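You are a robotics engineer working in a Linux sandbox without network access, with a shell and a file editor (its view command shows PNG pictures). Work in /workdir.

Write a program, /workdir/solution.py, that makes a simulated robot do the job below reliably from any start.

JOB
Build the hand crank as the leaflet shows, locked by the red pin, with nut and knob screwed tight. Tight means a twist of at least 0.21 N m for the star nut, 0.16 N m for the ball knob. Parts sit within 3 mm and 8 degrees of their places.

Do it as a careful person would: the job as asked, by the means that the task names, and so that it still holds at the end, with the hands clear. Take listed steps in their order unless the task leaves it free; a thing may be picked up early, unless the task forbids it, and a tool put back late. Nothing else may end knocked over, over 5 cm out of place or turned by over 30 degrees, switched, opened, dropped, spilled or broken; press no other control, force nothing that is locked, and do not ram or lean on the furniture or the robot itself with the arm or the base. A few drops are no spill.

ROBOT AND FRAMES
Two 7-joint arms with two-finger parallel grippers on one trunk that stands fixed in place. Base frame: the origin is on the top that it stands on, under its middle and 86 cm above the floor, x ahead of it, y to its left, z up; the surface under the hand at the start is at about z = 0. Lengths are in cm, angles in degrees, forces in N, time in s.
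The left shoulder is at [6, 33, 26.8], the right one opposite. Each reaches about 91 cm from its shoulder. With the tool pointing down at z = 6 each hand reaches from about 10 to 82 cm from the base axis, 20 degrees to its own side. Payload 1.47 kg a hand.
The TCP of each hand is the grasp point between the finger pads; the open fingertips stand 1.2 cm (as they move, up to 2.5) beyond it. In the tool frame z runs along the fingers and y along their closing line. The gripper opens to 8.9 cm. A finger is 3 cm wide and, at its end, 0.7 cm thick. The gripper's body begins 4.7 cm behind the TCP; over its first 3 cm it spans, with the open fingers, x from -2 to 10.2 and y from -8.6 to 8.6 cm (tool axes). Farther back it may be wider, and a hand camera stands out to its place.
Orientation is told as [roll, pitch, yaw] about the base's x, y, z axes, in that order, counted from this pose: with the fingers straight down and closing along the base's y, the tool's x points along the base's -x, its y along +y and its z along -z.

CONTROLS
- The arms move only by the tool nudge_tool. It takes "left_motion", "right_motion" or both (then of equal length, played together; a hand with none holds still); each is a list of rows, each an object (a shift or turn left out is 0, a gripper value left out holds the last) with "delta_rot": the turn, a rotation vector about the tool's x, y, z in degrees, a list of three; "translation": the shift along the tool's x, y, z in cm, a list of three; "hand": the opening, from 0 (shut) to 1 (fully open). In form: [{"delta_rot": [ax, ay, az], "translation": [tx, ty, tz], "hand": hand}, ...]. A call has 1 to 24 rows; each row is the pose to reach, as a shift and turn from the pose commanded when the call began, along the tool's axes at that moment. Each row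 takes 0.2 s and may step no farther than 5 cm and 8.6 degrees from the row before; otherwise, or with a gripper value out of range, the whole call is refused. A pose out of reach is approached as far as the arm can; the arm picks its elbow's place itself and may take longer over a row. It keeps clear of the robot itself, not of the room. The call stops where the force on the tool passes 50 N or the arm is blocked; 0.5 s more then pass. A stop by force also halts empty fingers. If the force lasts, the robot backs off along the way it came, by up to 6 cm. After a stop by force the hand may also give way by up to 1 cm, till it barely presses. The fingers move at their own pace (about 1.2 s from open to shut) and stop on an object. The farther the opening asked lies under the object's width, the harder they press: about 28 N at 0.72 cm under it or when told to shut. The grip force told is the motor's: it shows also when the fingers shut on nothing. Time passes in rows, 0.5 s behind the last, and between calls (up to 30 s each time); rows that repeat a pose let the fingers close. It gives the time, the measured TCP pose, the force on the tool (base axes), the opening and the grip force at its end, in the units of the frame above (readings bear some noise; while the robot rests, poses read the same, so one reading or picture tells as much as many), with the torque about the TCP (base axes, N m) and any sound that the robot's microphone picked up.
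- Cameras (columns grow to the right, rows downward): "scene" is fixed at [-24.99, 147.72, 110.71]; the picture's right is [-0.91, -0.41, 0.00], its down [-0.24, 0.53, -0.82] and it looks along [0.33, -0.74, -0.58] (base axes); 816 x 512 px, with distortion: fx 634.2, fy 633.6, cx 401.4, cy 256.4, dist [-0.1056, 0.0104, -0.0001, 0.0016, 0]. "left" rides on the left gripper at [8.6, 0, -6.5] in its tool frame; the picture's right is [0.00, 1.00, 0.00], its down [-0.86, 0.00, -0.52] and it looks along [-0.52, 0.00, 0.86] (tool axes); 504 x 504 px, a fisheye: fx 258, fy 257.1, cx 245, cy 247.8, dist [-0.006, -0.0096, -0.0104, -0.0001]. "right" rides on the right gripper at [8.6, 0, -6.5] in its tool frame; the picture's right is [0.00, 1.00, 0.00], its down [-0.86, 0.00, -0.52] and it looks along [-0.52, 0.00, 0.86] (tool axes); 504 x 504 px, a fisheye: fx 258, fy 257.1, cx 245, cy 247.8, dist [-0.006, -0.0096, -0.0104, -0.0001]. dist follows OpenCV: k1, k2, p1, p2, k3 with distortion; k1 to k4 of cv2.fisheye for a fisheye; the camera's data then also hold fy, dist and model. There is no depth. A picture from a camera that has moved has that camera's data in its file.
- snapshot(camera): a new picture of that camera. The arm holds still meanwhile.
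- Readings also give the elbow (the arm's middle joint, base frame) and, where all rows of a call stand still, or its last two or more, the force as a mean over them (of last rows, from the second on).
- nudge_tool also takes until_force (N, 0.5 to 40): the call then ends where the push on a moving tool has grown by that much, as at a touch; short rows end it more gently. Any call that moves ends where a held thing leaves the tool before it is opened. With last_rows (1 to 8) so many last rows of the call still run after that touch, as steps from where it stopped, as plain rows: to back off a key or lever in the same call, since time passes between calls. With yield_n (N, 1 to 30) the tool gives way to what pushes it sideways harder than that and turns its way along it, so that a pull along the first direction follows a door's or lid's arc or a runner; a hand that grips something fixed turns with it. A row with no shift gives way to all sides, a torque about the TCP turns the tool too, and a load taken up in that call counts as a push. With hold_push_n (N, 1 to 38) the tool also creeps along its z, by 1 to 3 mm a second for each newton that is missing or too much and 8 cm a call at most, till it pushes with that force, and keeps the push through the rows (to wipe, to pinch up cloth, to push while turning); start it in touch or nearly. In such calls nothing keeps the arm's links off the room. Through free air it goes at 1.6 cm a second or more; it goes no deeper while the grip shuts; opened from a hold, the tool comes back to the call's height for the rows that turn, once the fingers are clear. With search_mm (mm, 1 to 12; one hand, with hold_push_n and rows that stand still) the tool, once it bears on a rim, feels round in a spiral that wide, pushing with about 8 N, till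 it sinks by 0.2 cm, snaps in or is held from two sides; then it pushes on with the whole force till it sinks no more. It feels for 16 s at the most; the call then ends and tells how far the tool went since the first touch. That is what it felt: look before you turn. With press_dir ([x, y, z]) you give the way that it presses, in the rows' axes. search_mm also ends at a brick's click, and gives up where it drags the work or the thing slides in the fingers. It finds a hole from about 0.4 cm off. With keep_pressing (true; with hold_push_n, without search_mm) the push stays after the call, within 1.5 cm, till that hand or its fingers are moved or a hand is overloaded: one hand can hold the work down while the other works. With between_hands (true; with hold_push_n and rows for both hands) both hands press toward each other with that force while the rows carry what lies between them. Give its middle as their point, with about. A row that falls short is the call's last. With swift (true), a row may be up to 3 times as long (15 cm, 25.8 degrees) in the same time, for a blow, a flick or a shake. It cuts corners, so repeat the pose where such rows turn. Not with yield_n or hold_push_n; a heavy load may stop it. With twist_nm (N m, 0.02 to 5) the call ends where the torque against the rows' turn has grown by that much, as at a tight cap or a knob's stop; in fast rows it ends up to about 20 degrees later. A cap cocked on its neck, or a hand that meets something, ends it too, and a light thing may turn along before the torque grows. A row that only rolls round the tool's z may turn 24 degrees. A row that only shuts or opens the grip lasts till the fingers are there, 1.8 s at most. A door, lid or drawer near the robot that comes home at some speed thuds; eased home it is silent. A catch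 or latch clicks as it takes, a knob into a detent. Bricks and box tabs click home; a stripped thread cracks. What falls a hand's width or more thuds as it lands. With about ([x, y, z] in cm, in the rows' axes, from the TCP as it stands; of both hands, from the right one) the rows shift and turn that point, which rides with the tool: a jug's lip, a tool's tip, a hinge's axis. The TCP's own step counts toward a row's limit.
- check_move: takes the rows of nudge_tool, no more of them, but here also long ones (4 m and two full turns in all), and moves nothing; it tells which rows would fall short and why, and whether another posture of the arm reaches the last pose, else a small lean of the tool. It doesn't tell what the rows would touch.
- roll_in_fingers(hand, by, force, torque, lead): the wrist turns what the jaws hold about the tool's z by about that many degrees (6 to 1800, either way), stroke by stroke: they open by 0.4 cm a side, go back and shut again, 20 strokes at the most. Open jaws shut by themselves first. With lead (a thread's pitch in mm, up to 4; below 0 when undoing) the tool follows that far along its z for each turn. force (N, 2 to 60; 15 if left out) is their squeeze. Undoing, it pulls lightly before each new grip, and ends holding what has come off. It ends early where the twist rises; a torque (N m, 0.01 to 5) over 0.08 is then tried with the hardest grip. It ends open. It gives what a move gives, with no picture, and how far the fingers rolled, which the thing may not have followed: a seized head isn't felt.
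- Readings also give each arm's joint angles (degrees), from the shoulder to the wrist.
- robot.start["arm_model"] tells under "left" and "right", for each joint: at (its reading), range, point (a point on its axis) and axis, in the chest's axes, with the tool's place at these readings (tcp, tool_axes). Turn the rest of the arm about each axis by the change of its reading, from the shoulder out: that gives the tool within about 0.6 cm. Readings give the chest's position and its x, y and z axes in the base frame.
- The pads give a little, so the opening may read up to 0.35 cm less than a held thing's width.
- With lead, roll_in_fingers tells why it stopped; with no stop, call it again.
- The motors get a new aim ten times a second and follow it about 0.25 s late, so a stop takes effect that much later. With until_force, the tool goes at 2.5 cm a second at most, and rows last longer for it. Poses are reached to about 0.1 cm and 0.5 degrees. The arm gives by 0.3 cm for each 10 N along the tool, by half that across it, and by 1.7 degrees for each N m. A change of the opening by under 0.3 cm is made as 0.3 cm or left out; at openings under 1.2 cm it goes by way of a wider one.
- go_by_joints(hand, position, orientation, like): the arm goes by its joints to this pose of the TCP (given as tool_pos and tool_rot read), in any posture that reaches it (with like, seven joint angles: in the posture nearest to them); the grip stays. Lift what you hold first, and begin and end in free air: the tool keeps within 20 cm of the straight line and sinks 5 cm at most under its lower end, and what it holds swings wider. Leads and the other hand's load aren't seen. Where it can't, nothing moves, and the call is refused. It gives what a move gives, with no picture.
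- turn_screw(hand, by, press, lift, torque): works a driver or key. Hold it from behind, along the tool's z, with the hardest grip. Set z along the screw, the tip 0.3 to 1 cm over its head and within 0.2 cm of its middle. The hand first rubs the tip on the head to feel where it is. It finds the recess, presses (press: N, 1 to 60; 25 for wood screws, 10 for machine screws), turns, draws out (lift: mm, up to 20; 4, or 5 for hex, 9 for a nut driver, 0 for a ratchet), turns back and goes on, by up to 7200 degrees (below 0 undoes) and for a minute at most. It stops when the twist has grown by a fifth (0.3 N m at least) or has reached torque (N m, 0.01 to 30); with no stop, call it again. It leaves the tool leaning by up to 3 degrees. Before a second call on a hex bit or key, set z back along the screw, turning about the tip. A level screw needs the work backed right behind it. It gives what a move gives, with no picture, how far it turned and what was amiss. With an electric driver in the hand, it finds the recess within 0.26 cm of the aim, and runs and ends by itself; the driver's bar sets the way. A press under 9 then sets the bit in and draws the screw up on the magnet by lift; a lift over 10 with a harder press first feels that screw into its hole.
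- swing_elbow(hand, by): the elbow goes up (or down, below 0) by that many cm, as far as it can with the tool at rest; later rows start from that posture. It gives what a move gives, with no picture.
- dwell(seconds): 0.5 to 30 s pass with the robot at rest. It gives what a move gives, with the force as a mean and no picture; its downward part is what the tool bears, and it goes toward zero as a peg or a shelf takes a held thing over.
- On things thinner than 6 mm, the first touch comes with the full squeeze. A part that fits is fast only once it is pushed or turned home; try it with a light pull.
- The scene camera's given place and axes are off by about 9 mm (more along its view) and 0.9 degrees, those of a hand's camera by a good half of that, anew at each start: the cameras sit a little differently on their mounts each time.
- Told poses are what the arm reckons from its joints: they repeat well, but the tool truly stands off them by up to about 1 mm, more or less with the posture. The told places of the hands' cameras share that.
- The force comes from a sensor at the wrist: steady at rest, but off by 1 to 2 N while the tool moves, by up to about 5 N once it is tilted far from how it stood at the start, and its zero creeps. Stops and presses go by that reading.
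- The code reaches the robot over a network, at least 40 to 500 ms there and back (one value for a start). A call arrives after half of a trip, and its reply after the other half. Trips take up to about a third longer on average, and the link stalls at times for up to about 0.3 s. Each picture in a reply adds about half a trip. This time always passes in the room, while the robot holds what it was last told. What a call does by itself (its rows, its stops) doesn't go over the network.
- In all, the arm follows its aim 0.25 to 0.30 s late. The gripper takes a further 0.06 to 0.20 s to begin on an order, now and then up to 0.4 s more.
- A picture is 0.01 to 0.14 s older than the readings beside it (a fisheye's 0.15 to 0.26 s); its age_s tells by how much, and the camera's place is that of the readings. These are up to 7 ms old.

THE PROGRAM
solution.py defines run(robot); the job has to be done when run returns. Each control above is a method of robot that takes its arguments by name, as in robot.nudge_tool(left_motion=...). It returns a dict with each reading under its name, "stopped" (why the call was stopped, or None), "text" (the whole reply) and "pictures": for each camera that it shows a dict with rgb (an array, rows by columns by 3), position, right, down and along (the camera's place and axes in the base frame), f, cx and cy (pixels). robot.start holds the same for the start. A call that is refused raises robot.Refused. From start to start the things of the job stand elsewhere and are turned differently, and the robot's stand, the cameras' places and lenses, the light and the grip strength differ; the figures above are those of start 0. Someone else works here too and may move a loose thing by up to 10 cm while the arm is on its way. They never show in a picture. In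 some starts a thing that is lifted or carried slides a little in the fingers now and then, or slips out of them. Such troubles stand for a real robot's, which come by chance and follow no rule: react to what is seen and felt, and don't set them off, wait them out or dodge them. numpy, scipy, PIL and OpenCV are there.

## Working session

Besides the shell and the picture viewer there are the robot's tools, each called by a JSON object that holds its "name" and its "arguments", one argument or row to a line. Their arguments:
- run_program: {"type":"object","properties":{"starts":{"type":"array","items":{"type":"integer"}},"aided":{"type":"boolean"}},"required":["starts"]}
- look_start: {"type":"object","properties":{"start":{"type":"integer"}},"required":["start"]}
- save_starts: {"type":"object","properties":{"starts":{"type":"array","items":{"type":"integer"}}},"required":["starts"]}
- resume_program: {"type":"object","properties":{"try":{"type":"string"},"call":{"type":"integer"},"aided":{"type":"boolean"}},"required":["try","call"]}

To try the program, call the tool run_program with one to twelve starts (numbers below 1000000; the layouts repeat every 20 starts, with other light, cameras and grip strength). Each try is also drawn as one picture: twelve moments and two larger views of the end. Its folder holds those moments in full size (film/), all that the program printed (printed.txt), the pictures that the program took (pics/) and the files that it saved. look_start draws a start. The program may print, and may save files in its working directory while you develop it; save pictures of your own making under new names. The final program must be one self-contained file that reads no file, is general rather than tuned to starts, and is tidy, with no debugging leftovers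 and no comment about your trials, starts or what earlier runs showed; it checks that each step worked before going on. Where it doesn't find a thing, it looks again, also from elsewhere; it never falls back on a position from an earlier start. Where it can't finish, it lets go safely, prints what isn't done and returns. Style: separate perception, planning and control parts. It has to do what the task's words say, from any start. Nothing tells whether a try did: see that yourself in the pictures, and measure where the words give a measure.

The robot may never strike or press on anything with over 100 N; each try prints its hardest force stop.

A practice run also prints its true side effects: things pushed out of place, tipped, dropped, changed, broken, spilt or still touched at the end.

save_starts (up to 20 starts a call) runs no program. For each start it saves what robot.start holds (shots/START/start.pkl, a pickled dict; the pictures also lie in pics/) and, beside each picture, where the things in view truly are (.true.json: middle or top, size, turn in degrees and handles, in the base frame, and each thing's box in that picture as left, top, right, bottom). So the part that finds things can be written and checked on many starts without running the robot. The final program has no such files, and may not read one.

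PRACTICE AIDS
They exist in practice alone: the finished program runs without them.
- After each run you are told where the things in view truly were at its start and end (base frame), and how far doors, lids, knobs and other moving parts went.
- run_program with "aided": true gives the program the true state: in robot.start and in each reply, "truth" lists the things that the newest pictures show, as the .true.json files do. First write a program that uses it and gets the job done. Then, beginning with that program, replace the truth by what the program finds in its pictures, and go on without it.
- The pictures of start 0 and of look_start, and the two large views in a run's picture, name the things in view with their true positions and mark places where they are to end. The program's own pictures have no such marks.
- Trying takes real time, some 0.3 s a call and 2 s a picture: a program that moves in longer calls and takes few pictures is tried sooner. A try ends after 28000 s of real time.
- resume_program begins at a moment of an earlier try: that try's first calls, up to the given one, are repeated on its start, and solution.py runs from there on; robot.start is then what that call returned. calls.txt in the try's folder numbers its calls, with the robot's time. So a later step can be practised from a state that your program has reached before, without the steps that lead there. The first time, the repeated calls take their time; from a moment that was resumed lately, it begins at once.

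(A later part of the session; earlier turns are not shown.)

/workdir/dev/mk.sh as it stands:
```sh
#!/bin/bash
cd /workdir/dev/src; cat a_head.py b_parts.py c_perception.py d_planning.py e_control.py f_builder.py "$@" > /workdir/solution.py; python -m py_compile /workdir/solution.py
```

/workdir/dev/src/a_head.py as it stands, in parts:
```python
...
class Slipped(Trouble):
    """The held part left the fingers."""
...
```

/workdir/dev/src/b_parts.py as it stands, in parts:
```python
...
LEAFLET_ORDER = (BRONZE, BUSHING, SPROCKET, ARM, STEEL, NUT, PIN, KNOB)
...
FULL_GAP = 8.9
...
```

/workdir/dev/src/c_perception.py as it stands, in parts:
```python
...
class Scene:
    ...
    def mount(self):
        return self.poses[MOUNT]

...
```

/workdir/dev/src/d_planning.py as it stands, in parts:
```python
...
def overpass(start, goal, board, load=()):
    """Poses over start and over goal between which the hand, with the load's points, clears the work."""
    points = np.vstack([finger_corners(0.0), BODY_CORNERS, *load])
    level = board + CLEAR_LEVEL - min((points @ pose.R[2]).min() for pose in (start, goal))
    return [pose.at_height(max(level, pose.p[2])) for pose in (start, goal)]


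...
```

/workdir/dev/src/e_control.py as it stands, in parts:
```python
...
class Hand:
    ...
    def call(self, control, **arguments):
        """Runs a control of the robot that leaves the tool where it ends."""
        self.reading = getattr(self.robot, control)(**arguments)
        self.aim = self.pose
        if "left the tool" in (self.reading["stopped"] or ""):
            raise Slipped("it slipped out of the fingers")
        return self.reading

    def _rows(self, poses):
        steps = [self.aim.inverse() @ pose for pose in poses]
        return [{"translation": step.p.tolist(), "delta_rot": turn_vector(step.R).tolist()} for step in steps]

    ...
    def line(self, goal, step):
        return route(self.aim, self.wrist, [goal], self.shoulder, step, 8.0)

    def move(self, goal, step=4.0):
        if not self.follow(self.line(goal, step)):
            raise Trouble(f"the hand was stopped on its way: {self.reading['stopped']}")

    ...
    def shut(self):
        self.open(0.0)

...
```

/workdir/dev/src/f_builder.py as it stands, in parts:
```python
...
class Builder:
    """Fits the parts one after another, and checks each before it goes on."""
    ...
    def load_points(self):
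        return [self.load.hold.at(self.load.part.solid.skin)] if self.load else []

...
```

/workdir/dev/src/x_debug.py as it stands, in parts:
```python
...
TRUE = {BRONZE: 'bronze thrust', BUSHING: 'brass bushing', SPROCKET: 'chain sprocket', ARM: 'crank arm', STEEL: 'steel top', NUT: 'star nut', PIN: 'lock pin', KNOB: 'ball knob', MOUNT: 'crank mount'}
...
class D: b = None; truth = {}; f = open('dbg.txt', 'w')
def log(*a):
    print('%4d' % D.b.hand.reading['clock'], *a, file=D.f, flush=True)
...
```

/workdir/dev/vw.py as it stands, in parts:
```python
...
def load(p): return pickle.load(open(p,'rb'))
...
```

```bash
cd /workdir/dev/src; cat > x_drop.py <<'EOF'


SALT = 1
CHANCE = {p: 0.55 for p in LEAFLET_ORDER}
Builder.ATTEMPTS = 7
_travel = Builder.travel
def travel(self, goal):
    h = self.hand
    if not hasattr(D, 'rng'):
        D.rng = np.random.default_rng(int(abs(self.robot.start['left_tool_pos'][0] * 100 + self.robot.start['right_tool_pos'][1] * 10000)) + SALT); D.done = set()
    if self.load and self.load.part not in D.done:
        part = self.load.part; D.done.add(part)
        if D.rng.random() < CHANCE[part]:
            up, over = overpass(h.aim, goal, self.scene.board, self.load_points())
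            h.move(up, 1.5)
            poses = h.line(over, 2.5); f = D.rng.random(); k = int(f * len(poses))
            rows = h._rows((poses + poses[-1:] * 3)[:k + 3][:24])
            for r in rows[max(k - 1, 0):]: r['hand'] = (part.width + 0.5) / FULL_GAP
            try: h.call('nudge_tool', left_motion=rows)
            except Slipped: pass
            h.shut(); self.robot.dwell(seconds=1.5)
            t = [t for t in self.robot.snapshot(camera='scene').get('truth', []) if TRUE[part] in t['name']]
            log('DROPPED', part.name, 'f %.2f' % f, t and (t[0]['centre'], t[0]['tilt'], t[0]['yaw']), 'mount', self.scene.mount.p)
            raise Slipped('dropped')
    return _travel(self, goal)
Builder.travel = travel
EOF
../mk.sh x_debug.py x_drop.py
```

```text
(no output)
```

{"name": "run_program", "arguments": {
  "starts": [1,3,4,5,7,10],
  "aided": true
}}

```text
start 1: the program ran to its end; ended at 1531 s after 1895 calls; force stops 1, the hardest at 50 N; side effects: none; picture: runs/041_start1/film.png
truly, at the start (base frame, cm): bronze thrust washer middle [26.8, 38.0, 4.3], turned -90.0 degrees; brass bushing middle [30.3, 45.5, 5.2], turned -90.0 degrees; chain sprocket middle [38.3, 39.0, 5.1], turned -90.0 degrees; crank arm middle [41.8, 2.2, 4.5], turned -90.0 degrees; steel top washer middle [25.8, 30.0, 4.2], turned -90.0 degrees; lock pin middle [31.3, -3.5, 6.9], turned -90.0 degrees; star nut middle [26.3, 12.0, 4.1], turned -90.0 degrees; ball knob middle [28.3, 4.0, 5.3], turned -90.0 degrees; nut middle [58.4, 41.8, 37.6], turned 102.0 degrees; wing nut middle [58.4, 32.0, 38.1], turned 102.0 degrees; plywood sample middle [30.0, 61.0, 0.6], turned 90.0 degrees; bottom third sixteen-drawer parts cabinet drawer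 middle [61.3, 40.2, 38.9], slid to 0.0 (shut 0.0, open 12.5); bottom right sixteen-drawer parts cabinet drawer middle [61.3, 30.5, 38.9], slid to 0.0 (shut 0.0, open 12.5); crank mount middle [36.3, 21.0, 8.1], turned -90.0 degrees; crank leaflet middle [58.0, 18.0, 13.0], turned -90.0 degrees; crank parts board middle [34.3, 21.0, 4.3], turned -90.0 degrees
truly, at the end (base frame, cm): brass bushing middle [36.3, 26.0, 8.9], turned -75.0 degrees; chain sprocket middle [36.2, 26.0, 8.9], turned -90.0 degrees; crank arm middle [36.2, 20.2, 9.9], turned -90.0 degrees; steel top washer middle [26.1, 34.7, 3.4], turned -91.0 degrees; lock pin middle [31.3, -3.5, 6.9], turned -90.0 degrees; star nut middle [26.3, 12.0, 4.1], turned -90.0 degrees; ball knob middle [28.3, 4.0, 5.3], turned -90.0 degrees; crank mount middle [36.3, 21.0, 8.1], turned -90.0 degrees; crank parts board middle [34.3, 21.0, 4.3], turned -90.0 degrees; burred steel strip middle [41.0, -25.0, 0.3], turned 86.0 degrees; nail middle [56.0, -25.0, 8.1], slid to 0.0 (shut 0.0, open 3.6); crank leaflet middle [58.0, 18.0, 13.0], turned -90.0 degrees; corded drill middle [39.1, -50.1, 3.1], turned 180.0 degrees; block with a started nail middle [56.0, -25.0, 3.2], turned 83.0 degrees; drill trigger middle [37.0, -48.4, 2.3], slid to -0.0 (shut 0.0, open 0.8); drill chuck middle [50.6, -43.5, 3.1], turned to 0.0 degrees (shut 0.0, open 360.0)
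truly, parts that move: bottom third sixteen-drawer parts cabinet drawer slides from 0 (shut) to 125 (open) mm: 0 at the start, 0 to 0 on the way, 0 at the end; bottom right sixteen-drawer parts cabinet drawer slides from 0 (shut) to 125 (open) mm: 0 at the start, 0 to 0 on the way, 0 at the end; nail slides from 0 (shut) to 36 (open) mm: 0 at the start, 0 to 0 on the way, 0 at the end; drill trigger slides from 0 (shut) to 8 (open) mm: -0 at the start, -0 to -0 on the way, -0 at the end; drill chuck turns from 0 (shut) to 360 (open) degrees: 0 at the start, 0 to 0 on the way, 0 at the end
bronze washer: dropped
crank arm: dropped
steel washer: dropped
steel washer: it is no longer where it was
steel washer: it is no longer where it was
steel washer: the fingers missed it
steel washer: it is no longer where it was
steel washer: it is no longer where it was
steel washer: it is no longer where it was
Stopped: the steel washer could not be fitted
Not fitted: steel washer, star nut, red pin, ball knob

start 3: the program ran to its end; ended at 692 s after 441 calls; force stops 0; side effects: none; picture: runs/041_start3/film.png
truly, at the start (base frame, cm): bronze thrust washer middle [26.8, 38.0, 4.3], turned -90.0 degrees; brass bushing middle [30.3, 45.5, 5.2], turned -90.0 degrees; chain sprocket middle [38.3, 39.0, 5.1], turned -90.0 degrees; crank arm middle [41.8, 2.2, 4.5], turned -90.0 degrees; steel top washer middle [25.8, 30.0, 4.2], turned -90.0 degrees; lock pin middle [31.3, -3.5, 6.9], turned -90.0 degrees; star nut middle [26.3, 12.0, 4.1], turned -90.0 degrees; ball knob middle [28.3, 4.0, 5.3], turned -90.0 degrees; nut middle [58.4, 41.8, 37.6], turned 102.0 degrees; bottom third sixteen-drawer parts cabinet drawer middle [61.3, 40.2, 38.9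], slid to 0.0 (shut 0.0, open 12.5); wing nut middle [58.4, 32.1, 38.1], turned 102.0 degrees; bottom right sixteen-drawer parts cabinet drawer middle [61.3, 30.5, 38.9], slid to 0.0 (shut 0.0, open 12.5); crank mount middle [36.3, 21.0, 8.1], turned -90.0 degrees; crank leaflet middle [58.0, 18.0, 13.0], turned -90.0 degrees; crank parts board middle [34.3, 21.0, 4.3], turned -90.0 degrees; paint can lid middle [58.0, 60.0, 9.8], turned -90.0 degrees
truly, at the end (base frame, cm): bronze thrust washer middle [36.3, 26.0, 6.8], turned -92.0 degrees; brass bushing middle [31.7, 40.9, 4.2], turned -167.0 degrees; chain sprocket middle [38.3, 39.0, 5.1], turned -90.0 degrees; crank arm middle [41.8, 2.2, 4.5], turned -90.0 degrees; steel top washer middle [25.8, 30.0, 4.2], turned -90.0 degrees; lock pin middle [31.3, -3.5, 6.9], turned -90.0 degrees; star nut middle [26.3, 12.0, 4.1], turned -90.0 degrees; ball knob middle [28.3, 4.0, 5.3], turned -90.0 degrees; crank mount middle [36.3, 21.0, 8.1], turned -90.0 degrees; crank parts board middle [34.3, 21.0, 4.3], turned -90.0 degrees; burred steel strip middle [41.0, -25.0, 0.3], turned 86.0 degrees; nail middle [56.0, -25.0, 8.1], slid to 0.0 (shut 0.0, open 3.6); crank leaflet middle [58.0, 18.0, 13.0], turned -90.0 degrees; corded drill middle [39.1, -50.1, 3.1], turned -180.0 degrees; block with a started nail middle [56.0, -25.0, 3.2], turned 83.0 degrees; drill trigger middle [37.1, -48.4, 2.3], slid to -0.0 (shut 0.0, open 0.8)
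truly, parts that move: bottom third sixteen-drawer parts cabinet drawer slides from 0 (shut) to 125 (open) mm: 0 at the start, 0 to 0 on the way, 0 at the end; bottom right sixteen-drawer parts cabinet drawer slides from 0 (shut) to 125 (open) mm: 0 at the start, 0 to 0 on the way, 0 at the end; nail slides from 0 (shut) to 36 (open) mm: 0 at the start, 0 to 0 on the way, 0 at the end; drill chuck turns from 0 (shut) to 360 (open) degrees: 0 at the start, 0 to 0 on the way, 0 at the end; drill trigger slides from 0 (shut) to 8 (open) mm: -0 at the start, -0 to -0 on the way, -0 at the end
bronze washer: dropped
bronze washer: it is no longer where it was
brass bushing: dropped
brass bushing: the fingers met something beside it
brass bushing: the arm fell short of a pose
brass bushing: the arm fell short of a pose
brass bushing: the fingers met something beside it
brass bushing: the fingers met something beside it
brass bushing: the fingers met something beside it
Stopped: the brass bushing could not be fitted
Not fitted: brass bushing, sprocket, crank arm, steel washer, star nut, red pin, ball knob

start 4: the program ran to its end; ended at 904 s after 601 calls; force stops 0; side effects: none; picture: runs/041_start4/film.png
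truly, at the start (base frame, cm): bronze thrust washer middle [26.8, 38.0, 4.3], turned -90.0 degrees; brass bushing middle [30.3, 45.5, 5.2], turned -90.0 degrees; chain sprocket middle [38.3, 39.0, 5.1], turned -90.0 degrees; crank arm middle [41.8, 2.2, 4.5], turned -90.0 degrees; steel top washer middle [25.8, 30.0, 4.2], turned -90.0 degrees; lock pin middle [31.3, -3.5, 6.9], turned -90.0 degrees; star nut middle [26.3, 12.0, 4.1], turned -90.0 degrees; ball knob middle [28.3, 4.0, 5.3], turned -90.0 degrees; nut middle [58.4, 41.8, 37.6], turned 102.0 degrees; bottom second sixteen-drawer parts cabinet drawer middle [61.3, 49.9, 38.9], slid to 0.0 (shut 0.0, open 12.5); bottom third sixteen-drawer parts cabinet drawer middle [61.3, 40.2, 38.9], slid to 0.0 (shut 0.0, open 12.5); nut middle [58.4, 61.2, 37.6], turned 102.0 degrees; nut middle [61.6, 58.1, 37.6], turned 70.0 degrees; bottom left sixteen-drawer parts cabinet drawer middle [61.3, 59.6, 38.9], slid to 0.0 (shut 0.0, open 12.5); bottom right sixteen-drawer parts cabinet drawer middle [61.3, 30.5, 38.9], slid to 0.0 (shut 0.0, open 12.5); paint can lid middle [58.0, 60.0, 9.8], turned -90.0 degrees
truly, at the end (base frame, cm): brass bushing middle [36.2, 26.1, 8.9], turned -106.0 degrees; chain sprocket middle [36.2, 26.1, 8.8], turned -90.0 degrees; crank arm middle [41.1, 9.2, 4.8], turned -100.0 degrees; steel top washer middle [25.8, 30.0, 4.2], turned -90.0 degrees; lock pin middle [31.3, -3.5, 6.9], turned -90.0 degrees; star nut middle [26.3, 12.0, 4.1], turned -90.0 degrees; ball knob middle [28.3, 4.0, 5.3], turned -90.0 degrees; crank mount middle [36.2, 21.1, 8.1], turned -90.0 degrees; crank parts board middle [34.3, 21.0, 4.3], turned -90.0 degrees; wing nut middle [58.4, 32.1, 38.1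], turned 102.0 degrees; nut middle [58.4, 41.8, 37.6], turned 102.0 degrees; burred steel strip middle [41.0, -25.0, 0.3], turned 86.0 degrees; nail middle [56.0, -25.0, 8.1], slid to 0.0 (shut 0.0, open 3.6); wing nut middle [61.6, 29.0, 38.1], turned 70.0 degrees; bottom right sixteen-drawer parts cabinet drawer middle [61.3, 30.5, 38.9], slid to 0.0 (shut 0.0, open 12.5); nut middle [61.6, 38.7, 37.6], turned 70.0 degrees
truly, parts that move: bottom second sixteen-drawer parts cabinet drawer slides from 0 (shut) to 125 (open) mm: 0 at the start, 0 to 0 on the way, 0 at the end; bottom third sixteen-drawer parts cabinet drawer slides from 0 (shut) to 125 (open) mm: 0 at the start, 0 to 0 on the way, 0 at the end; bottom left sixteen-drawer parts cabinet drawer slides from 0 (shut) to 125 (open) mm: 0 at the start, 0 to 0 on the way, 0 at the end; bottom right sixteen-drawer parts cabinet drawer slides from 0 (shut) to 125 (open) mm: 0 at the start, 0 to 0 on the way, 0 at the end; nail slides from 0 (shut) to 36 (open) mm: 0 at the start, 0 to 0 on the way, 0 at the end; drill chuck turns from 0 (shut) to 360 (open) degrees: 0 at the start, 0 to 0 on the way, 0 at the end
crank arm: dropped
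crank arm: the fingers met something beside it
crank arm: the fingers met something beside it
crank arm: the fingers met something beside it
crank arm: the fingers met something beside it
crank arm: the fingers met something beside it
crank arm: the fingers met something beside it
Stopped: the crank arm could not be fitted
Not fitted: crank arm, steel washer, star nut, red pin, ball knob

start 5: the program ran to its end; ended at 1005 s after 728 calls; force stops 0; side effects: none; picture: runs/041_start5/film.png
truly, at the start (base frame, cm): bronze thrust washer middle [26.8, 38.0, 4.3], turned -90.0 degrees; brass bushing middle [30.3, 45.5, 5.2], turned -90.0 degrees; chain sprocket middle [38.3, 39.0, 5.1], turned -90.0 degrees; crank arm middle [41.8, 2.2, 4.5], turned -90.0 degrees; steel top washer middle [25.8, 30.0, 4.2], turned -90.0 degrees; lock pin middle [31.3, -3.5, 6.9], turned -90.0 degrees; star nut middle [26.3, 12.0, 4.1], turned -90.0 degrees; ball knob middle [28.3, 4.0, 5.3], turned -90.0 degrees; nut middle [58.4, 41.8, 37.6], turned 102.0 degrees; wing nut middle [58.4, 32.1, 38.1], turned 102.0 degrees; bottom third sixteen-drawer parts cabinet drawer middle [61.3, 40.2, 38.9], slid to 0.0 (shut 0.0, open 12.5); bottom right sixteen-drawer parts cabinet drawer middle [61.3, 30.5, 38.9], slid to 0.0 (shut 0.0, open 12.5); crank mount middle [36.3, 21.0, 8.1], turned -90.0 degrees; crank leaflet middle [58.0, 18.0, 13.0], turned -90.0 degrees; crank parts board middle [34.3, 21.0, 4.3], turned -90.0 degrees; plywood sample middle [30.0, 61.0, 0.6], turned 90.0 degrees
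truly, at the end (base frame, cm): brass bushing middle [36.2, 26.0, 8.9], turned 9.0 degrees; chain sprocket middle [36.2, 26.0, 8.9], turned -90.0 degrees; crank arm middle [36.2, 20.2, 9.9], turned -90.0 degrees; steel top washer middle [29.2, 28.8, 3.4], turned -90.0 degrees; lock pin middle [31.3, -3.5, 6.9], turned -90.0 degrees; star nut middle [26.3, 12.0, 4.1], turned -90.0 degrees; ball knob middle [28.3, 4.0, 5.3], turned -90.0 degrees; crank mount middle [36.2, 21.0, 8.1], turned -90.0 degrees; crank parts board middle [34.3, 21.0, 4.3], turned -90.0 degrees; burred steel strip middle [41.0, -25.0, 0.3], turned 86.0 degrees; nail middle [56.0, -25.0, 8.1], slid to 0.0 (shut 0.0, open 3.6); crank leaflet middle [58.0, 18.0, 13.0], turned -90.0 degrees; corded drill middle [39.1, -50.1, 3.1], turned -180.0 degrees; block with a started nail middle [56.0, -25.0, 3.2], turned 83.0 degrees; drill trigger middle [37.1, -48.4, 2.3], slid to -0.0 (shut 0.0, open 0.8); drill chuck middle [50.6, -43.5, 3.1], turned to 0.0 degrees (shut 0.0, open 360.0)
truly, parts that move: bottom third sixteen-drawer parts cabinet drawer slides from 0 (shut) to 125 (open) mm: 0 at the start, 0 to 0 on the way, 0 at the end; bottom right sixteen-drawer parts cabinet drawer slides from 0 (shut) to 125 (open) mm: 0 at the start, 0 to 0 on the way, 0 at the end; nail slides from 0 (shut) to 36 (open) mm: 0 at the start, 0 to 0 on the way, 0 at the end; drill trigger slides from 0 (shut) to 8 (open) mm: -0 at the start, -0 to -0 on the way, -0 at the end; drill chuck turns from 0 (shut) to 360 (open) degrees: 0 at the start, 0 to 0 on the way, 0 at the end
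bronze washer: dropped
brass bushing: dropped
steel washer: dropped
steel washer: it is no longer where it was
steel washer: it is no longer where it was
steel washer: it is no longer where it was
steel washer: it is no longer where it was
steel washer: it is no longer where it was
steel washer: it is no longer where it was
Stopped: the steel washer could not be fitted
Not fitted: steel washer, star nut, red pin, ball knob

start 7: the program ran to its end; ended at 322 s after 245 calls; force stops 0; side effects: none; picture: runs/041_start7/film.png
truly, at the start (base frame, cm): bronze thrust washer middle [21.8, 38.0, 4.3], turned -90.0 degrees; brass bushing middle [25.3, 45.5, 5.2], turned -90.0 degrees; chain sprocket middle [33.3, 39.0, 5.1], turned -90.0 degrees; crank arm middle [36.8, 2.2, 4.5], turned -90.0 degrees; steel top washer middle [20.8, 30.0, 4.2], turned -90.0 degrees; lock pin middle [26.3, -3.5, 6.9], turned -90.0 degrees; star nut middle [21.3, 12.0, 4.1], turned -90.0 degrees; ball knob middle [23.3, 4.0, 5.3], turned -90.0 degrees; wing nut middle [53.4, 32.0, 38.1], turned 102.0 degrees; paint can lid middle [53.0, 60.0, 9.8], turned -90.0 degrees; bottom right sixteen-drawer parts cabinet drawer middle [56.3, 30.5, 38.9], slid to 0.0 (shut 0.0, open 12.5); crank leaflet middle [53.0, 18.0, 13.0], turned -90.0 degrees; blue paint can middle [53.0, 60.0, 4.9], turned -90.0 degrees; crank mount middle [31.3, 21.0, 8.1], turned -90.0 degrees; plywood sample middle [25.0, 61.0, 0.6], turned 90.0 degrees; crank parts board middle [29.3, 21.0, 4.3], turned -90.0 degrees
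truly, at the end (base frame, cm): bronze thrust washer middle [31.3, 26.0, 6.8], turned 40.0 degrees; brass bushing middle [28.8, 35.5, 4.2], turned 15.0 degrees; chain sprocket middle [33.3, 39.0, 5.1], turned -90.0 degrees; crank arm middle [36.8, 2.2, 4.5], turned -90.0 degrees; steel top washer middle [20.8, 30.0, 4.2], turned -90.0 degrees; lock pin middle [26.3, -3.5, 6.9], turned -90.0 degrees; star nut middle [21.3, 12.0, 4.1], turned -90.0 degrees; ball knob middle [23.3, 4.0, 5.3], turned -90.0 degrees; crank mount middle [31.3, 21.0, 8.1], turned -90.0 degrees; crank parts board middle [29.3, 21.0, 4.3], turned -90.0 degrees; nail middle [51.0, -25.0, 8.1], slid to 0.0 (shut 0.0, open 3.6); plywood sample middle [25.0, 61.0, 0.6], turned 90.0 degrees; burred steel strip middle [36.0, -25.0, 0.3], turned 86.0 degrees; crank leaflet middle [53.0, 18.0, 13.0], turned -90.0 degrees; block with a started nail middle [51.0, -25.0, 3.2], turned 83.0 degrees; corded drill middle [34.1, -50.1, 3.1], turned 180.0 degrees
truly, parts that move: bottom right sixteen-drawer parts cabinet drawer slides from 0 (shut) to 125 (open) mm: 0 at the start, 0 to 0 on the way, 0 at the end; nail slides from 0 (shut) to 36 (open) mm: 0 at the start, 0 to 0 on the way, 0 at the end; drill chuck turns from 0 (shut) to 360 (open) degrees: 0 at the start, 0 to 0 on the way, 0 at the end
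bronze washer: dropped
brass bushing: dropped
brass bushing: the fingers met something beside it
brass bushing: the arm fell short of a pose
brass bushing: the arm fell short of a pose
brass bushing: the arm fell short of a pose
brass bushing: the arm fell short of a pose
brass bushing: the arm fell short of a pose
Stopped: the brass bushing could not be fitted
The hand could not be taken away: the arm fell short of a pose
Not fitted: brass bushing, sprocket, crank arm, steel washer, star nut, red pin, ball knob

start 10: the program ran to its end; ended at 1668 s after 1029 calls; force stops 0; side effects: none; picture: runs/041_start10/film.png
truly, at the start (base frame, cm): bronze thrust washer middle [26.8, 43.0, 4.3], turned -90.0 degrees; brass bushing middle [30.3, 50.5, 5.2], turned -90.0 degrees; chain sprocket middle [38.3, 44.0, 5.1], turned -90.0 degrees; crank arm middle [41.8, 7.2, 4.5], turned -90.0 degrees; steel top washer middle [25.8, 35.0, 4.2], turned -90.0 degrees; lock pin middle [31.3, 1.5, 6.9], turned -90.0 degrees; star nut middle [26.3, 17.0, 4.1], turned -90.0 degrees; ball knob middle [28.3, 9.0, 5.3], turned -90.0 degrees; wing nut middle [58.4, 37.1, 38.1], turned 102.0 degrees; bottom third sixteen-drawer parts cabinet drawer middle [61.3, 45.2, 38.9], slid to 0.0 (shut 0.0, open 12.5); bottom right sixteen-drawer parts cabinet drawer middle [61.3, 35.5, 38.9], slid to 0.0 (shut 0.0, open 12.5); bottom left sixteen-drawer parts cabinet drawer middle [61.3, 64.6, 38.9], slid to 0.0 (shut 0.0, open 12.5); paint can lid middle [58.0, 65.0, 9.8], turned -90.0 degrees; crank mount middle [36.3, 26.0, 8.1], turned -90.0 degrees; crank leaflet middle [58.0, 23.0, 13.0], turned -90.0 degrees; crank parts board middle [34.3, 26.0, 4.3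], turned -90.0 degrees
truly, at the end (base frame, cm): chain sprocket middle [36.3, 31.1, 8.9], turned 91.0 degrees; crank arm middle [36.4, 25.2, 9.9], turned -89.0 degrees; steel top washer middle [33.5, 32.1, 4.2], turned -138.0 degrees; lock pin middle [31.3, 1.5, 6.9], turned -90.0 degrees; star nut middle [36.2, 31.1, 11.8], turned -67.0 degrees; ball knob middle [28.3, 9.0, 5.3], turned -90.0 degrees; crank mount middle [36.3, 26.1, 8.1], turned -90.0 degrees; crank parts board middle [34.3, 26.0, 4.3], turned -90.0 degrees; wing nut middle [58.4, 37.1, 38.1], turned 102.0 degrees; corded drill middle [39.1, -45.1, 3.1], turned -180.0 degrees; crank leaflet middle [58.0, 23.0, 13.0], turned -90.0 degrees; bottom right sixteen-drawer parts cabinet drawer middle [61.3, 35.5, 38.9], slid to 0.0 (shut 0.0, open 12.5); burred steel strip middle [41.0, -20.0, 0.3], turned 86.0 degrees; nail middle [56.0, -20.0, 8.1], slid to 0.0 (shut 0.0, open 3.6); drill trigger middle [37.1, -43.4, 2.3], slid to -0.0 (shut 0.0, open 0.8); drill chuck middle [50.6, -38.5, 3.1], turned to 0.0 degrees (shut 0.0, open 360.0)
truly, parts that move: bottom third sixteen-drawer parts cabinet drawer slides from 0 (shut) to 125 (open) mm: 0 at the start, 0 to 0 on the way, 0 at the end; bottom right sixteen-drawer parts cabinet drawer slides from 0 (shut) to 125 (open) mm: 0 at the start, 0 to 0 on the way, 0 at the end; bottom left sixteen-drawer parts cabinet drawer slides from 0 (shut) to 125 (open) mm: 0 at the start, 0 to 0 on the way, 0 at the end; nail slides from 0 (shut) to 36 (open) mm: 0 at the start, 0 to 0 on the way, 0 at the end; drill chuck turns from 0 (shut) to 360 (open) degrees: 0 at the start, 0 to 0 on the way, 0 at the end; drill trigger slides from 0 (shut) to 8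 (open) mm: -0 at the start, -0 to -0 on the way, -0 at the end
bronze washer: dropped
brass bushing: dropped
brass bushing: the fingers met something beside it
brass bushing: the fingers met something beside it
brass bushing: the fingers met something beside it
sprocket: it is no longer where it was
sprocket: dropped
steel washer: dropped
steel washer: it can't be gripped where it lies
star nut: dropped
star nut: it is no longer where it was
star nut: the mount is not where it was
star nut: the mount is not where it was
star nut: the mount is not where it was
star nut: the mount is not where it was
star nut: the mount is not where it was
Stopped: the star nut could not be fitted
Not fitted: star nut, red pin, ball knob
```

```bash
cd /workdir/runs; for s in 3 7; do echo "#### $s"; sed -n '/DROPPED/,$p' 041_start$s/dbg.txt | grep -v "track_mount\|in_hand" | cut -c1-200 | head -48; done
```

```text
#### 3
 111 DROPPED bronze washer f 0.50 ([30.8, 32.8, 3.5], 0, -90.0) mount [36.34 26.09  3.32]
 111 TROUBLE dropped [34.93 27.89 17.09] 0.0 
 114 ===== bronze washer pic 10
 123 inspect bronze washer False 0.00/0.28 False 
 155 _find bronze washer () 1.00 [30.81 32.89  3.5 ] t0.0 y0.0 TRUE d[0.01 0.09 0.  ] t0 y-90.0 
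 155 _find bronze washer (False,) 1.00 [30.81 32.89  3.5 ] t0.0 y0.0 TRUE d[0.01 0.09 0.  ] t0 y-90.0 
 155 _find bronze washer (True,) 1.00 [30.8  32.89  3.59] t3.1 y-0.3 TRUE d[0.   0.09 0.09] t0 y-90.0 (5s)
 155 transfer bronze washer lean 0 grasp [30.81 32.89  5.82] y-90 l0 release y-90 l0 checks 2 
 181 confirm bronze washer False 0.00/0.18 [30.81 32.89  3.5 ] t0.0 y0.0 TRUE d[-2.89 -0.71  0.  ] t0 y-92.0 
 181 TROUBLE it is no longer where it was [30.79 32.89  7.05] 4.96 
 183 ===== bronze washer pic 21
 192 inspect bronze washer False 0.00/0.29 False 
 224 _find bronze washer () 1.00 [33.75 33.67  3.5 ] t0.0 y-0.0 TRUE d[0.05 0.07 0.  ] t0 y-92.0 
 224 _find bronze washer (False,) 1.00 [33.75 33.67  3.5 ] t0.0 y0.0 TRUE d[0.05 0.07 0.  ] t0 y-92.0 
 224 _find bronze washer (True,) 1.00 [33.75 33.68  3.67] t5.6 y-45.3 TRUE d[0.05 0.08 0.17] t0 y-92.0 (6s)
 224 transfer bronze washer lean 0 grasp [33.75 33.67  5.82] y-90 l0 release y-90 l0 checks 2 
 251 confirm bronze washer True 0.88/0.88 [33.8  33.72  3.5 ] t0.0 y-0.0 TRUE d[0.1  0.12 0.  ] t0 y-92.0 
 265 confirm bronze washer True 0.83/0.83 [33.88 33.7   3.5 ] t0.0 y0.0 TRUE d[0.08 0.1  0.  ] t0 y-92.0 
 276 check_hold [36.38 26.11 14.75] t0.0 y0.0 TRUE d[0.08 0.11 0.05] t0 y-92.0 3.4 
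 297 lower True 0.02 [-0.01  0.  ] [-0.4 -0.1  0.3] 
 308 inspect bronze washer True 0.97/0.97 (array([0.05, 0.  , 0.  ]), '[36.35 26.04  6.82] t0.0 y-90.0 TRUE d[0.05 0.04 0.02] t0 y-92.0') 
 308 ===== brass bushing pic 36
 308 transfer brass bushing lean 0 grasp [30.34 45.56  7.8 ] y-75 l0 release y-90 l0 checks 2 
 322 confirm brass bushing True 0.96/0.96 [30.34 45.62  5.2 ] t0.0 y-0.0 TRUE d[0.04 0.12 0.  ] t0 y-90.0 
 336 confirm brass bushing True 0.92/0.92 [30.35 45.62  5.2 ] t0.1 y-0.0 TRUE d[0.05 0.12 0.  ] t0 y-90.0 
 342 DROPPED brass bushing f 0.09 ([31.7, 40.9, 4.2], 90, -167.0) mount [36.35 26.08  3.32]
 342 TROUBLE dropped [32.3  39.07 19.04] 0.0 
 345 ===== brass bushing pic 38
 355 inspect brass bushing False 0.00/0.49 False 
 388 _find brass bushing () 0.36 [31.3  -3.08  5.2 ] t0.0 y0.0 TRUE d[ -0.4  -43.98   1.  ] t90 y-167.0 
 388 _find brass bushing (False,) 0.47 [31.58 -1.61  8.48] t0.0 y0.0 TRUE d[ -0.12 -42.51   4.28] t90 y-167.0 
 388 _find brass bushing (True,) 0.91 [31.83 40.96  4.26] t88.3 y102.7 TRUE d[0.13 0.06 0.06] t90 y-167.0 (5s)
 388 transfer brass bushing lean 28 grasp [31.23 43.62  5.4 ] y-257 l60 release y-76 l28 checks 2 
 412 confirm brass bushing True 0.90/0.90 [31.7  41.    4.27] t89.9 y102.7 TRUE d[0.   0.1  0.07] t90 y-167.0 
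 417 TROUBLE the fingers met something beside it [31.12 43.73  5.76] 3.37 
 419 ===== brass bushing pic 49
 427 TROUBLE the arm fell short of a pose [32.79 36.7  17.58] 8.88 clock: 427.5
left_tool_pos: [32.79, 36.7, 17.58]
left_tool_rot: [-0.3, 41.6, 157.0]
left_contact_force: [-0.2, 0.1, -0.5]
left_wrist_torque: [-0.03, -0.08, 0.01
 428 ===== brass bushing pic 49
 431 TROUBLE the arm fell short of a pose [33.01 36.45 17.75] 8.88 clock: 431.5
left_tool_pos: [33.01, 36.45, 17.75]
left_tool_rot: [0.3, 40.3, 160.1]
left_contact_force: [0.1, -0.2, -0.6]
left_wrist_torque: [-0.01, -0.05, 0.03
 432 ===== brass bushing pic 49
#### 7
  97 DROPPED bronze washer f 0.84 ([26.7, 32.8, 3.5], 180, 26.0) mount [31.32 25.95  3.33]
  97 TROUBLE dropped [31.27 26.18 17.12] 0.0 
 100 ===== bronze washer pic 10
 107 inspect bronze washer False 0.00/0.30 False 
 134 _find bronze washer () 0.99 [26.66 32.74  3.51] t0.0 y0.0 TRUE d[-0.04 -0.06  0.01] t180 y26.0 
 134 _find bronze washer (False,) 0.99 [26.66 32.74  3.51] t0.0 y0.0 TRUE d[-0.04 -0.06  0.01] t180 y26.0 
 134 _find bronze washer (True,) 1.00 [26.69 32.72  3.64] t4.4 y104.8 TRUE d[-0.01 -0.08  0.14] t180 y26.0 (5s)
 134 transfer bronze washer lean 0 grasp [26.66 32.74  5.83] y-90 l0 release y-90 l0 checks 2 
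 158 confirm bronze washer True 0.86/0.86 [26.73 32.7   3.51] t0.0 y0.0 TRUE d[ 0.03 -0.1   0.01] t180 y26.0 
 167 confirm bronze washer True 0.81/0.81 [26.79 32.66  3.51] t0.0 y0.0 TRUE d[ 0.09 -0.14  0.01] t180 y26.0 
 176 check_hold [31.33 25.9  14.75] t0.1 y0.1 TRUE d[ 0.03 -0.1   0.05] t180 y26.0 3.39 
 189 lower True 4.10 [-0.01 -0.04] [ 0.4 -0.7 -0.5] 
 199 inspect bronze washer True 0.97/0.97 (array([-0., -0.,  0.]), '[31.32 25.94  6.83] t0.0 y-90.1 TRUE d[ 0.02 -0.06  0.03] t180 y40.0') 
 199 ===== brass bushing pic 25
 199 transfer brass bushing lean 0 grasp [25.33 45.44  7.81] y-105 l0 release y-90 l0 checks 2 
 212 confirm brass bushing True 0.95/0.95 [25.35 45.44  5.21] t0.0 y-0.0 TRUE d[ 0.05 -0.06  0.01] t0 y-90.0 
 219 confirm brass bushing True 0.85/0.85 [25.37 45.38  5.21] t0.0 y-0.0 TRUE d[ 0.07 -0.12  0.01] t0 y-90.0 
 226 DROPPED brass bushing f 0.92 ([28.8, 35.5, 4.2], 90, 15.0) mount [31.32 25.94  3.33]
 226 TROUBLE dropped [31.22 25.98 19.08] 0.0 
 229 ===== brass bushing pic 27
 236 inspect brass bushing False 0.00/0.52 False 
 267 _find brass bushing () 0.38 [26.92 -1.54  6.09] t0.0 y-0.0 TRUE d[ -1.88 -37.04   1.89] t90 y15.0 
 267 _find brass bushing (False,) 0.44 [29.23 34.47  6.49] t0.0 y-0.0 TRUE d[ 0.43 -1.03  2.29] t90 y15.0 
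 267 _find brass bushing (True,) 0.94 [28.94 35.48  4.28] t88.1 y103.2 TRUE d[ 0.14 -0.02  0.08] t90 y15.0 (5s)
 267 transfer brass bushing lean 38 grasp [27.98 37.93  6.02] y-257 l52 release y-91 l38 checks 2 
 291 confirm brass bushing True 1.00/1.00 [28.8  35.56  4.31] t91.1 y103.2 TRUE d[-0.    0.06  0.11] t90 y15.0 
 298 TROUBLE the fingers met something beside it [27.76 38.21  6.42] 3.35 
 300 ===== brass bushing pic 38
 304 TROUBLE the arm fell short of a pose [28.44 35.73 17.44] 8.85 clock: 304.4
left_tool_pos: [28.44, 35.73, 17.44]
left_tool_rot: [-16.9, 43.0, 117.3]
left_contact_force: [-0.4, 0.1, 1.1]
left_wrist_torque: [0.05, 0.02, -0.02
 305 ===== brass bushing pic 38
 307 TROUBLE the arm fell short of a pose [28.55 35.8  17.43] 8.85 clock: 307.7
left_tool_pos: [28.55, 35.8, 17.43]
left_tool_rot: [-16.5, 42.9, 118.2]
left_contact_force: [-0.1, 0.2, 0.9]
left_wrist_torque: [0.03, 0.04, -0.05]
 308 ===== brass bushing pic 38
 311 TROUBLE the arm fell short of a pose [28.6  35.9  17.59] 8.85 clock: 311.0
left_tool_pos: [28.6, 35.9, 17.59]
left_tool_rot: [-15.7, 42.5, 119.3]
left_contact_force: [-0.4, 0.0, 1.0]
left_wrist_torque: [0.07, 0.01, -0.01]

 311 ===== brass bushing pic 38
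 314 TROUBLE the arm fell short of a pose [28.68 35.95 17.59] 8.85 clock: 314.3
```

```bash
cd /workdir/runs; f() { grep -v "track_mount\|in_hand\|^left_\|^$\|track_arm" | cut -c1-170; }; echo "### 1"; sed -n '/DROPPED crank/,$p' 041_start1/dbg.txt | f | grep -v "=====" | head -44; echo "### 4"; sed -n '/DROPPED crank/,$p' 041_start4/dbg.txt | f | head -12
```

```text
### 1
 437 DROPPED crank arm f 0.75 ([45.0, 14.2, 4.1], 177, -100.0) mount [36.2  25.95  3.32]
 437 TROUBLE dropped [36.21 25.88 17.1 ] 0.0 
 448 inspect crank arm False 0.00/0.37 False 
 478 _find crank arm () 0.78 [44.91 14.11  5.43] t0.0 y-98.6 TRUE d[-0.09 -0.09  1.33] t177 y-100.0 
 478 _find crank arm (False,) 0.79 [44.91 14.12  5.43] t0.0 y-98.6 TRUE d[-0.09 -0.08  1.33] t177 y-100.0 
 478 _find crank arm (True,) 0.96 [44.98 14.21  4.31] t175.7 y-61.7 TRUE d[-0.02  0.01  0.21] t177 y-100.0 (12s)
 478 transfer crank arm None 25 
 478 transfer crank arm None 25 
 478 transfer crank arm None 25 
 478 transfer crank arm None 25 
 478 transfer crank arm None 25 
 478 transfer crank arm None 25 
 478 transfer crank arm lean 148 grasp [45.36 19.11  6.11] y-122 l30 release y-92 l30 checks 2 
 539 confirm crank arm True 0.97/0.97 [44.96 14.2   4.34] t176.0 y-76.4 TRUE d[-0.04 -0.    0.24] t177 y-100.0 
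 550 confirm crank arm True 0.98/0.98 [44.94 14.24  4.38] t175.4 y-75.0 TRUE d[-0.06 -0.06  0.28] t177 y-100.0 
 578 inspect crank arm False 0.00/0.37 False 
 610 _find crank arm () 0.76 [35.86 43.45  4.55] t0.0 y-69.5 TRUE d[0.06 0.05 0.45] t177 y-70.0 
 610 _find crank arm (False,) 0.76 [35.84 43.45  4.55] t0.0 y-69.6 TRUE d[0.04 0.05 0.45] t177 y-70.0 
 610 _find crank arm (True,) 0.96 [35.79 43.37  4.28] t176.3 y-45.6 TRUE d[-0.01 -0.03  0.18] t177 y-70.0 (11s)
 610 transfer crank arm None 194 
 610 transfer crank arm None 194 
 610 transfer crank arm None 194 
 610 transfer crank arm None 194 
 610 transfer crank arm lean 123 grasp [31.99 49.39  5.4 ] y-196 l60 release y-90 l44 checks 2 
 770 confirm crank arm True 0.96/0.96 [35.7  43.44  4.22] t177.0 y-49.1 TRUE d[-0.1   0.04  0.12] t177 y-70.0 
 784 confirm crank arm True 0.93/0.93 [35.72 43.38  4.2 ] t176.8 y-42.2 TRUE d[-0.18 -0.02  0.1 ] t177 y-70.0 
 814 inspect crank arm False 0.00/0.36 False 
 847 _find crank arm () 0.47 [36.05 43.87  5.45] t0.0 y-1.7 TRUE d[-0.15  0.57  0.45] t90 y0.0 
 847 _find crank arm (False,) 0.47 [36.05 43.86  5.47] t0.0 y-2.0 TRUE d[-0.15  0.56  0.47] t90 y0.0 
 847 _find crank arm (True,) 0.90 [36.12 43.3   5.11] t90.3 y-89.9 TRUE d[-0.08  0.    0.11] t90 y0.0 (12s)
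 847 transfer crank arm None 35 
 847 transfer crank arm lean 40 grasp [29.98 41.97  6.89] y-90 l52 release y-86 l40 checks 2 
 887 confirm crank arm True 0.97/0.97 [36.1  43.22  5.09] t90.1 y-89.7 TRUE d[-0.1  -0.08  0.09] t90 y0.0 
 901 confirm crank arm True 0.91/0.91 [36.06 43.84  5.07] t93.7 y-88.6 TRUE d[-0.14  0.04  0.07] t90 y2.0 
 933 inspect crank arm False 0.00/0.37 False 
 965 _find crank arm () 0.96 [36.16 43.74  4.55] t0.0 y-15.5 TRUE d[-0.04 -0.06  0.05] t0 y-16.0 
 965 _find crank arm (False,) 0.96 [36.16 43.74  4.55] t0.0 y-15.5 TRUE d[-0.04 -0.06  0.05] t0 y-16.0 
 965 _find crank arm (True,) 0.96 [36.15 43.73  4.65] t1.4 y-15.6 TRUE d[-0.05 -0.07  0.15] t0 y-16.0 (12s)
 965 transfer crank arm lean 0 grasp [30.57 45.28  5.8 ] y-15 l0 release y-90 l0 checks 2 
1001 confirm crank arm True 0.90/0.90 [36.11 43.76  4.55] t0.0 y-15.5 TRUE d[-0.09 -0.04  0.05] t0 y-16.0 
1015 confirm crank arm True 0.85/0.85 [36.14 43.79  4.55] t0.1 y-15.5 TRUE d[-0.06 -0.01  0.05] t0 y-16.0 
1026 check_hold [36.14 19.97 15.66] t0.1 y-89.8 TRUE d[-0.06 -0.03  0.06] t0 y-90.0 4.4 
1040 lower True 0.02 [ 0.03 -0.02] [0.2 0.4 1.2] 
1051 inspect crank arm True 0.89/0.89 (array([-0.03, -0.07,  0.07]), '[36.13 20.13  9.96] t3.8 y-90.3 TRUE d[-0.07 -0.07  0.06] t3 y-90.0') 
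### 4
 399 DROPPED crank arm f 0.49 ([41.1, 9.1, 4.8], 12, -101.0) mount [36.24 26.14  3.33]
 399 TROUBLE dropped [37.66 21.59 17.28] 0.0 
 402 ===== crank arm pic 25
 410 inspect crank arm False 0.00/0.42 False 
 438 _find crank arm () 0.70 [41.11  9.21  4.55] t0.0 y-100.9 TRUE d[ 0.01  0.11 -0.25] t12 y-101.0 
 438 _find crank arm (False,) 0.70 [41.11  9.21  4.55] t0.0 y-100.9 TRUE d[ 0.01  0.11 -0.25] t12 y-101.0 (3s)
 438 _find crank arm (True,) 0.90 [41.13  9.2   4.87] t10.7 y-100.5 TRUE d[0.03 0.1  0.07] t12 y-101.0 (12s)
 438 transfer crank arm lean 8 grasp [42.24 14.72  6.29] y-149 l8 release y-138 l8 checks 2 
 473 confirm crank arm True 0.94/0.94 [41.16  9.18  4.89] t11.7 y-100.5 TRUE d[0.06 0.08 0.09] t12 y-101.0 
 480 TROUBLE the fingers met something beside it [42.35 14.65  7.15] 6.0 
 482 ===== crank arm pic 36
 490 inspect crank arm False 0.00/0.43 False 
```

```bash
cd /workdir/runs; f() { grep -v "track_mount\|in_hand\|^left_\|^$\|track_arm\|=====" | cut -c1-170; }; echo "### 5"; sed -n '/DROPPED brass/,/DROPPED steel/p' 041_start5/dbg.txt | f | grep -v "confirm\|_find"; echo "### 10"; sed -n '/DROPPED brass/,$p' 041_start10/dbg.txt | f | grep -v "confirm\|_find.*bushing\|inspect.*False" | head -60
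```

```text
### 5
 254 DROPPED brass bushing f 0.98 ([32.9, 31.2, 4.5], 103, -161.0) mount [36.31 26.08  3.34]
 254 TROUBLE dropped [36.3  26.11 18.91] 0.0 
 265 inspect brass bushing False 0.00/0.47 False 
 295 transfer brass bushing lean 53 grasp [32.15 33.75  5.95] y-253 l50 release y-68 l53 checks 3 
 348 check_hold [36.27 26.24 16.37] t0.2 y-45.0 TRUE d[-0.03  0.34  0.07] t1 y10.0 1.75 
 372 find_hole [-0.09  0.03 -0.02] 
 373 lower True -0.02 [-0.08  0.04] [0.  0.4 0.3] 
 386 inspect brass bushing True 0.77/0.77 (array([-0.01,  0.02,  0.03]), '[36.31 26.12  8.97] t0.0 y-90.0 TRUE d[0.01 0.12 0.07] t0 y9.0') 
 386 transfer sprocket lean 0 grasp [38.32 39.05  7.91] y-90 l0 release y-90 l0 checks 2 
 423 check_hold [36.28 26.07 16.34] t0.4 y-0.2 TRUE d[0.08 0.07 0.04] t0 y-90.0 2.39 
 436 lower True 3.62 [ 0.   -0.04] [-0.3 -0.2 -2. ] 
 478 push [36.25 26.07 11.41] [ 0.54 -1.03 28.47] home 11.44 
 480 press -0.01 
 491 inspect sprocket True 0.70/0.70 (array([-0.01, -0.03,  0.05]), '[36.27 26.08  8.94] t0.0 y-90.0 TRUE d[0.07 0.08 0.14] t0 y-90.0') 
 491 transfer crank arm lean 0 grasp [41.81  8.05  5.82] y-90 l0 release y-90 l0 checks 2 
 526 check_hold [36.33 20.24 15.7 ] t0.4 y-90.1 TRUE d[0.13 0.14 0.1 ] t0 y-90.0 4.41 
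 540 lower True 1.44 [-0.01  0.02] [ 0.   0.4 -1.1] 
 565 push [36.18 26.17 10.69] [ 3.45  1.83 22.39] home 11.46 
 568 press -0.65 
 578 inspect crank arm True 0.92/0.92 (array([-0.04, -0.01,  0.08]), '[36.23 20.26  9.98] t2.8 y-90.4 TRUE d[0.03 0.06 0.08] t3 y-90.0') 
 578 transfer steel washer lean 0 grasp [25.82 30.03  6.56] y-90 l0 release y-90 l0 checks 2 
 610 DROPPED steel washer f 0.56 ([29.2, 28.8, 3.4], 0, -90.0) mount [36.28 26.08  3.34]
### 10
 242 DROPPED brass bushing f 0.51 ([35.0, 42.5, 5.1], 56, -84.0) mount [36.37 31.06  3.33]
 242 TROUBLE dropped [34.98 35.35 19.08] 0.0 
 281 transfer brass bushing lean 43 grasp [36.16 43.44  7.73] y-165 l19 release y-93 l43 checks 2 
 310 TROUBLE the fingers met something beside it [36.15 43.36  8.17] 3.35 
 350 transfer brass bushing lean 44 grasp [36.16 43.46  7.7 ] y-164 l19 release y-94 l44 checks 2 
 378 TROUBLE the fingers met something beside it [36.06 43.33  8.15] 3.35 
 418 transfer brass bushing lean 43 grasp [36.18 43.44  7.71] y-165 l19 release y-87 l43 checks 2 
 445 TROUBLE the fingers met something beside it [36.16 43.49  8.16] 3.38 
 484 transfer brass bushing lean 45 grasp [36.17 43.47  7.67] y-163 l19 release y-88 l45 checks 2 
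 528 check_hold [36.48 31.   16.33] t0.4 y135.3 TRUE d[ 0.08  0.1  -0.17] t1 y-14.0 1.76 
 544 lower True 2.51 [-0.01 -0.04] [-1.   0.4 -0.6] 
 554 inspect brass bushing True 0.70/0.70 (array([-0.06, -0.01,  0.08]), '[36.35 31.13  9.01] t0.0 y-90.0 TRUE d[0.05 0.13 0.11] t0 y-8.0') 
 554 transfer sprocket lean 0 grasp [38.46 44.08  7.9 ] y-90 l0 release y-90 l0 checks 2 
 567 TROUBLE it is no longer where it was [38.51 44.03 10.36] 4.0 
 596 _find sprocket () 0.79 [38.35 44.01  5.15] t0.0 y12.3 TRUE d[-0.05  0.01  0.05] t0 y-78.0 
 596 transfer sprocket lean 0 grasp [38.35 44.01  7.9 ] y-78 l0 release y-90 l0 checks 2 
 632 DROPPED sprocket f 0.70 ([37.2, 40.2, 5.1], 121, 84.0) mount [36.35 31.03  3.33]
 632 TROUBLE dropped [36.22 30.93 19.26] 0.0 
 670 _find sprocket () 0.41 [37.29 40.18  5.15] t0.0 y81.5 TRUE d[ 0.09 -0.02  0.05] t121 y84.0 
 670 _find sprocket (False,) 0.42 [37.26 40.16  5.15] t0.0 y81.7 TRUE d[ 0.06 -0.04  0.05] t121 y84.0 
 670 _find sprocket (True,) 0.59 [37.24 40.31  5.39] t115.8 y84.9 TRUE d[0.04 0.11 0.29] t121 y84.0 (9s)
 670 transfer sprocket lean 56 grasp [37.44 43.21  6.17] y86 l60 release y-90 l56 checks 2 
 734 check_hold [36.4  31.   16.34] t0.2 y-89.8 TRUE d[0.   0.3  0.04] t2 y91.0 2.41 
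 766 find_hole [-0.15 -0.05  3.49] 
 767 lower True 3.43 [-0.15 -0.05] [ 0.   0.1 -2. ] 
 778 inspect sprocket True 0.62/0.62 (array([-0.09,  0.05,  3.44]), '[36.47 31.09 12.31] t0.0 y-89.2 TRUE d[0.07 0.09 0.11] t0 y91.0') 
 778 transfer sprocket lean 0 grasp [36.47 31.09 15.05] y-89 l0 release y-89 l0 checks 2 
 800 lower True 3.42 [-0.14  0.17] [-0.5  0.1  0.6] 
 840 push [36.27 31.13 11.4 ] [-0.62 -0.88 28.22] home 11.42 
 842 press 0.00 
 851 inspect sprocket True 0.59/0.59 (array([-0.08, -0.06,  0.04]), '[36.36 31.09  8.92] t0.0 y-89.3 TRUE d[0.06 0.09 0.12] t0 y91.0') 
 851 transfer crank arm lean 0 grasp [41.85 13.07  5.8 ] y-90 l0 release y-89 l0 checks 2 
 890 check_hold [36.63 25.25 15.73] t0.3 y-89.0 TRUE d[0.13 0.05 0.13] t1 y-89.0 4.39 
 907 lower True 0.06 [ 0.01 -0.01] [0.5 0.3 0.6] 
 916 inspect crank arm True 0.89/0.89 (array([-0.05, -0.01,  0.07]), '[36.42 25.22  9.99] t2.6 y-89.7 TRUE d[0.12 0.12 0.09] t3 y-90.0') 
 916 transfer steel washer lean 0 grasp [25.83 35.04  6.54] y-90 l0 release y-90 l0 checks 2 
 948 DROPPED steel washer f 0.89 ([33.6, 32.0, 4.2], 180, -138.0) mount [36.39 31.02  3.33]
 948 TROUBLE dropped [36.33 31.12 17.05] 0.0 
 987 _find steel washer () 0.33 [34.29 22.93  4.28] t0.0 y-0.0 TRUE d[ 0.69 -9.07  0.08] t180 y-138.0 
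 987 _find steel washer (False,) 0.29 [34.31 21.11  4.28] t0.0 y-0.0 TRUE d[  0.71 -10.89   0.08] t180 y-138.0 
 987 _find steel washer (True,) 0.95 [34.12 18.86  3.89] t17.3 y102.0 TRUE d[  0.52 -13.14  -0.31] t180 y-138.0 (5s)
 987 transfer steel washer None 0 
 987 transfer steel washer None 0 
 987 TROUBLE it can't be gripped where it lies [27.99 34.02 21.99] 8.89 
1004 inspect steel washer True 0.57/0.57 (array([0.01, 0.03, 0.  ]), '[36.43 31.   10.97] t0.0 y-90.2 TRUE d[ 2.83 -1.    6.77] t180 y-138.0') 
1004 transfer star nut lean 0 grasp [26.35 17.04  6.16] y-90 l0 release y-90 l0 checks 2 
1036 DROPPED star nut f 0.57 ([26.0, 22.8, 4.1], 180, -59.0) mount [36.41 31.    3.33]
1036 TROUBLE dropped [34.85 29.17 17.45] 0.0 
1076 _find star nut () 0.63 [26.06 22.86  3.44] t0.0 y0.5 TRUE d[ 0.06  0.06 -0.66] t180 y-59.0 
1076 _find star nut (False,) 0.63 [26.05 22.86  3.44] t0.0 y60.6 TRUE d[ 0.05  0.06 -0.66] t180 y-59.0 
1076 _find star nut (True,) 0.60 [26.91 22.56  6.06] t94.9 y-26.0 TRUE d[ 0.91 -0.24  1.96] t180 y-59.0 (6s)
1076 transfer star nut lean 0 grasp [26.05 22.86  5.84] y-119 l0 release y-90 l0 checks 2 
1101 TROUBLE it is no longer where it was [26.05 22.92  7.55] 4.75 
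1138 _find star nut () 0.62 [29.12 15.78  3.46] t0.0 y55.7 TRUE d[ 0.02 -0.02 -0.64] t180 y-64.0 
1138 _find star nut (False,) 0.63 [29.14 15.8   3.61] t0.0 y-1.4 TRUE d[ 0.04 -0.   -0.49] t180 y-64.0 
1138 _find star nut (True,) 0.57 [28.59 16.02  5.4 ] t91.7 y153.1 TRUE d[-0.51  0.22  1.3 ] t180 y-64.0 (5s)
1138 transfer star nut lean 0 grasp [29.14 15.8   5.84] y-121 l0 release y-90 l0 checks 2 
1183 check_hold [36.37 31.15 13.87] t0.2 y30.1 TRUE d[ 0.07  0.15 -0.43] t180 y-30.0 3.13 
1193 lower True 0.55 [-0.03  0.07] [0.35 0.19 0.37] 
1576 screw_down 14.00 None 
```

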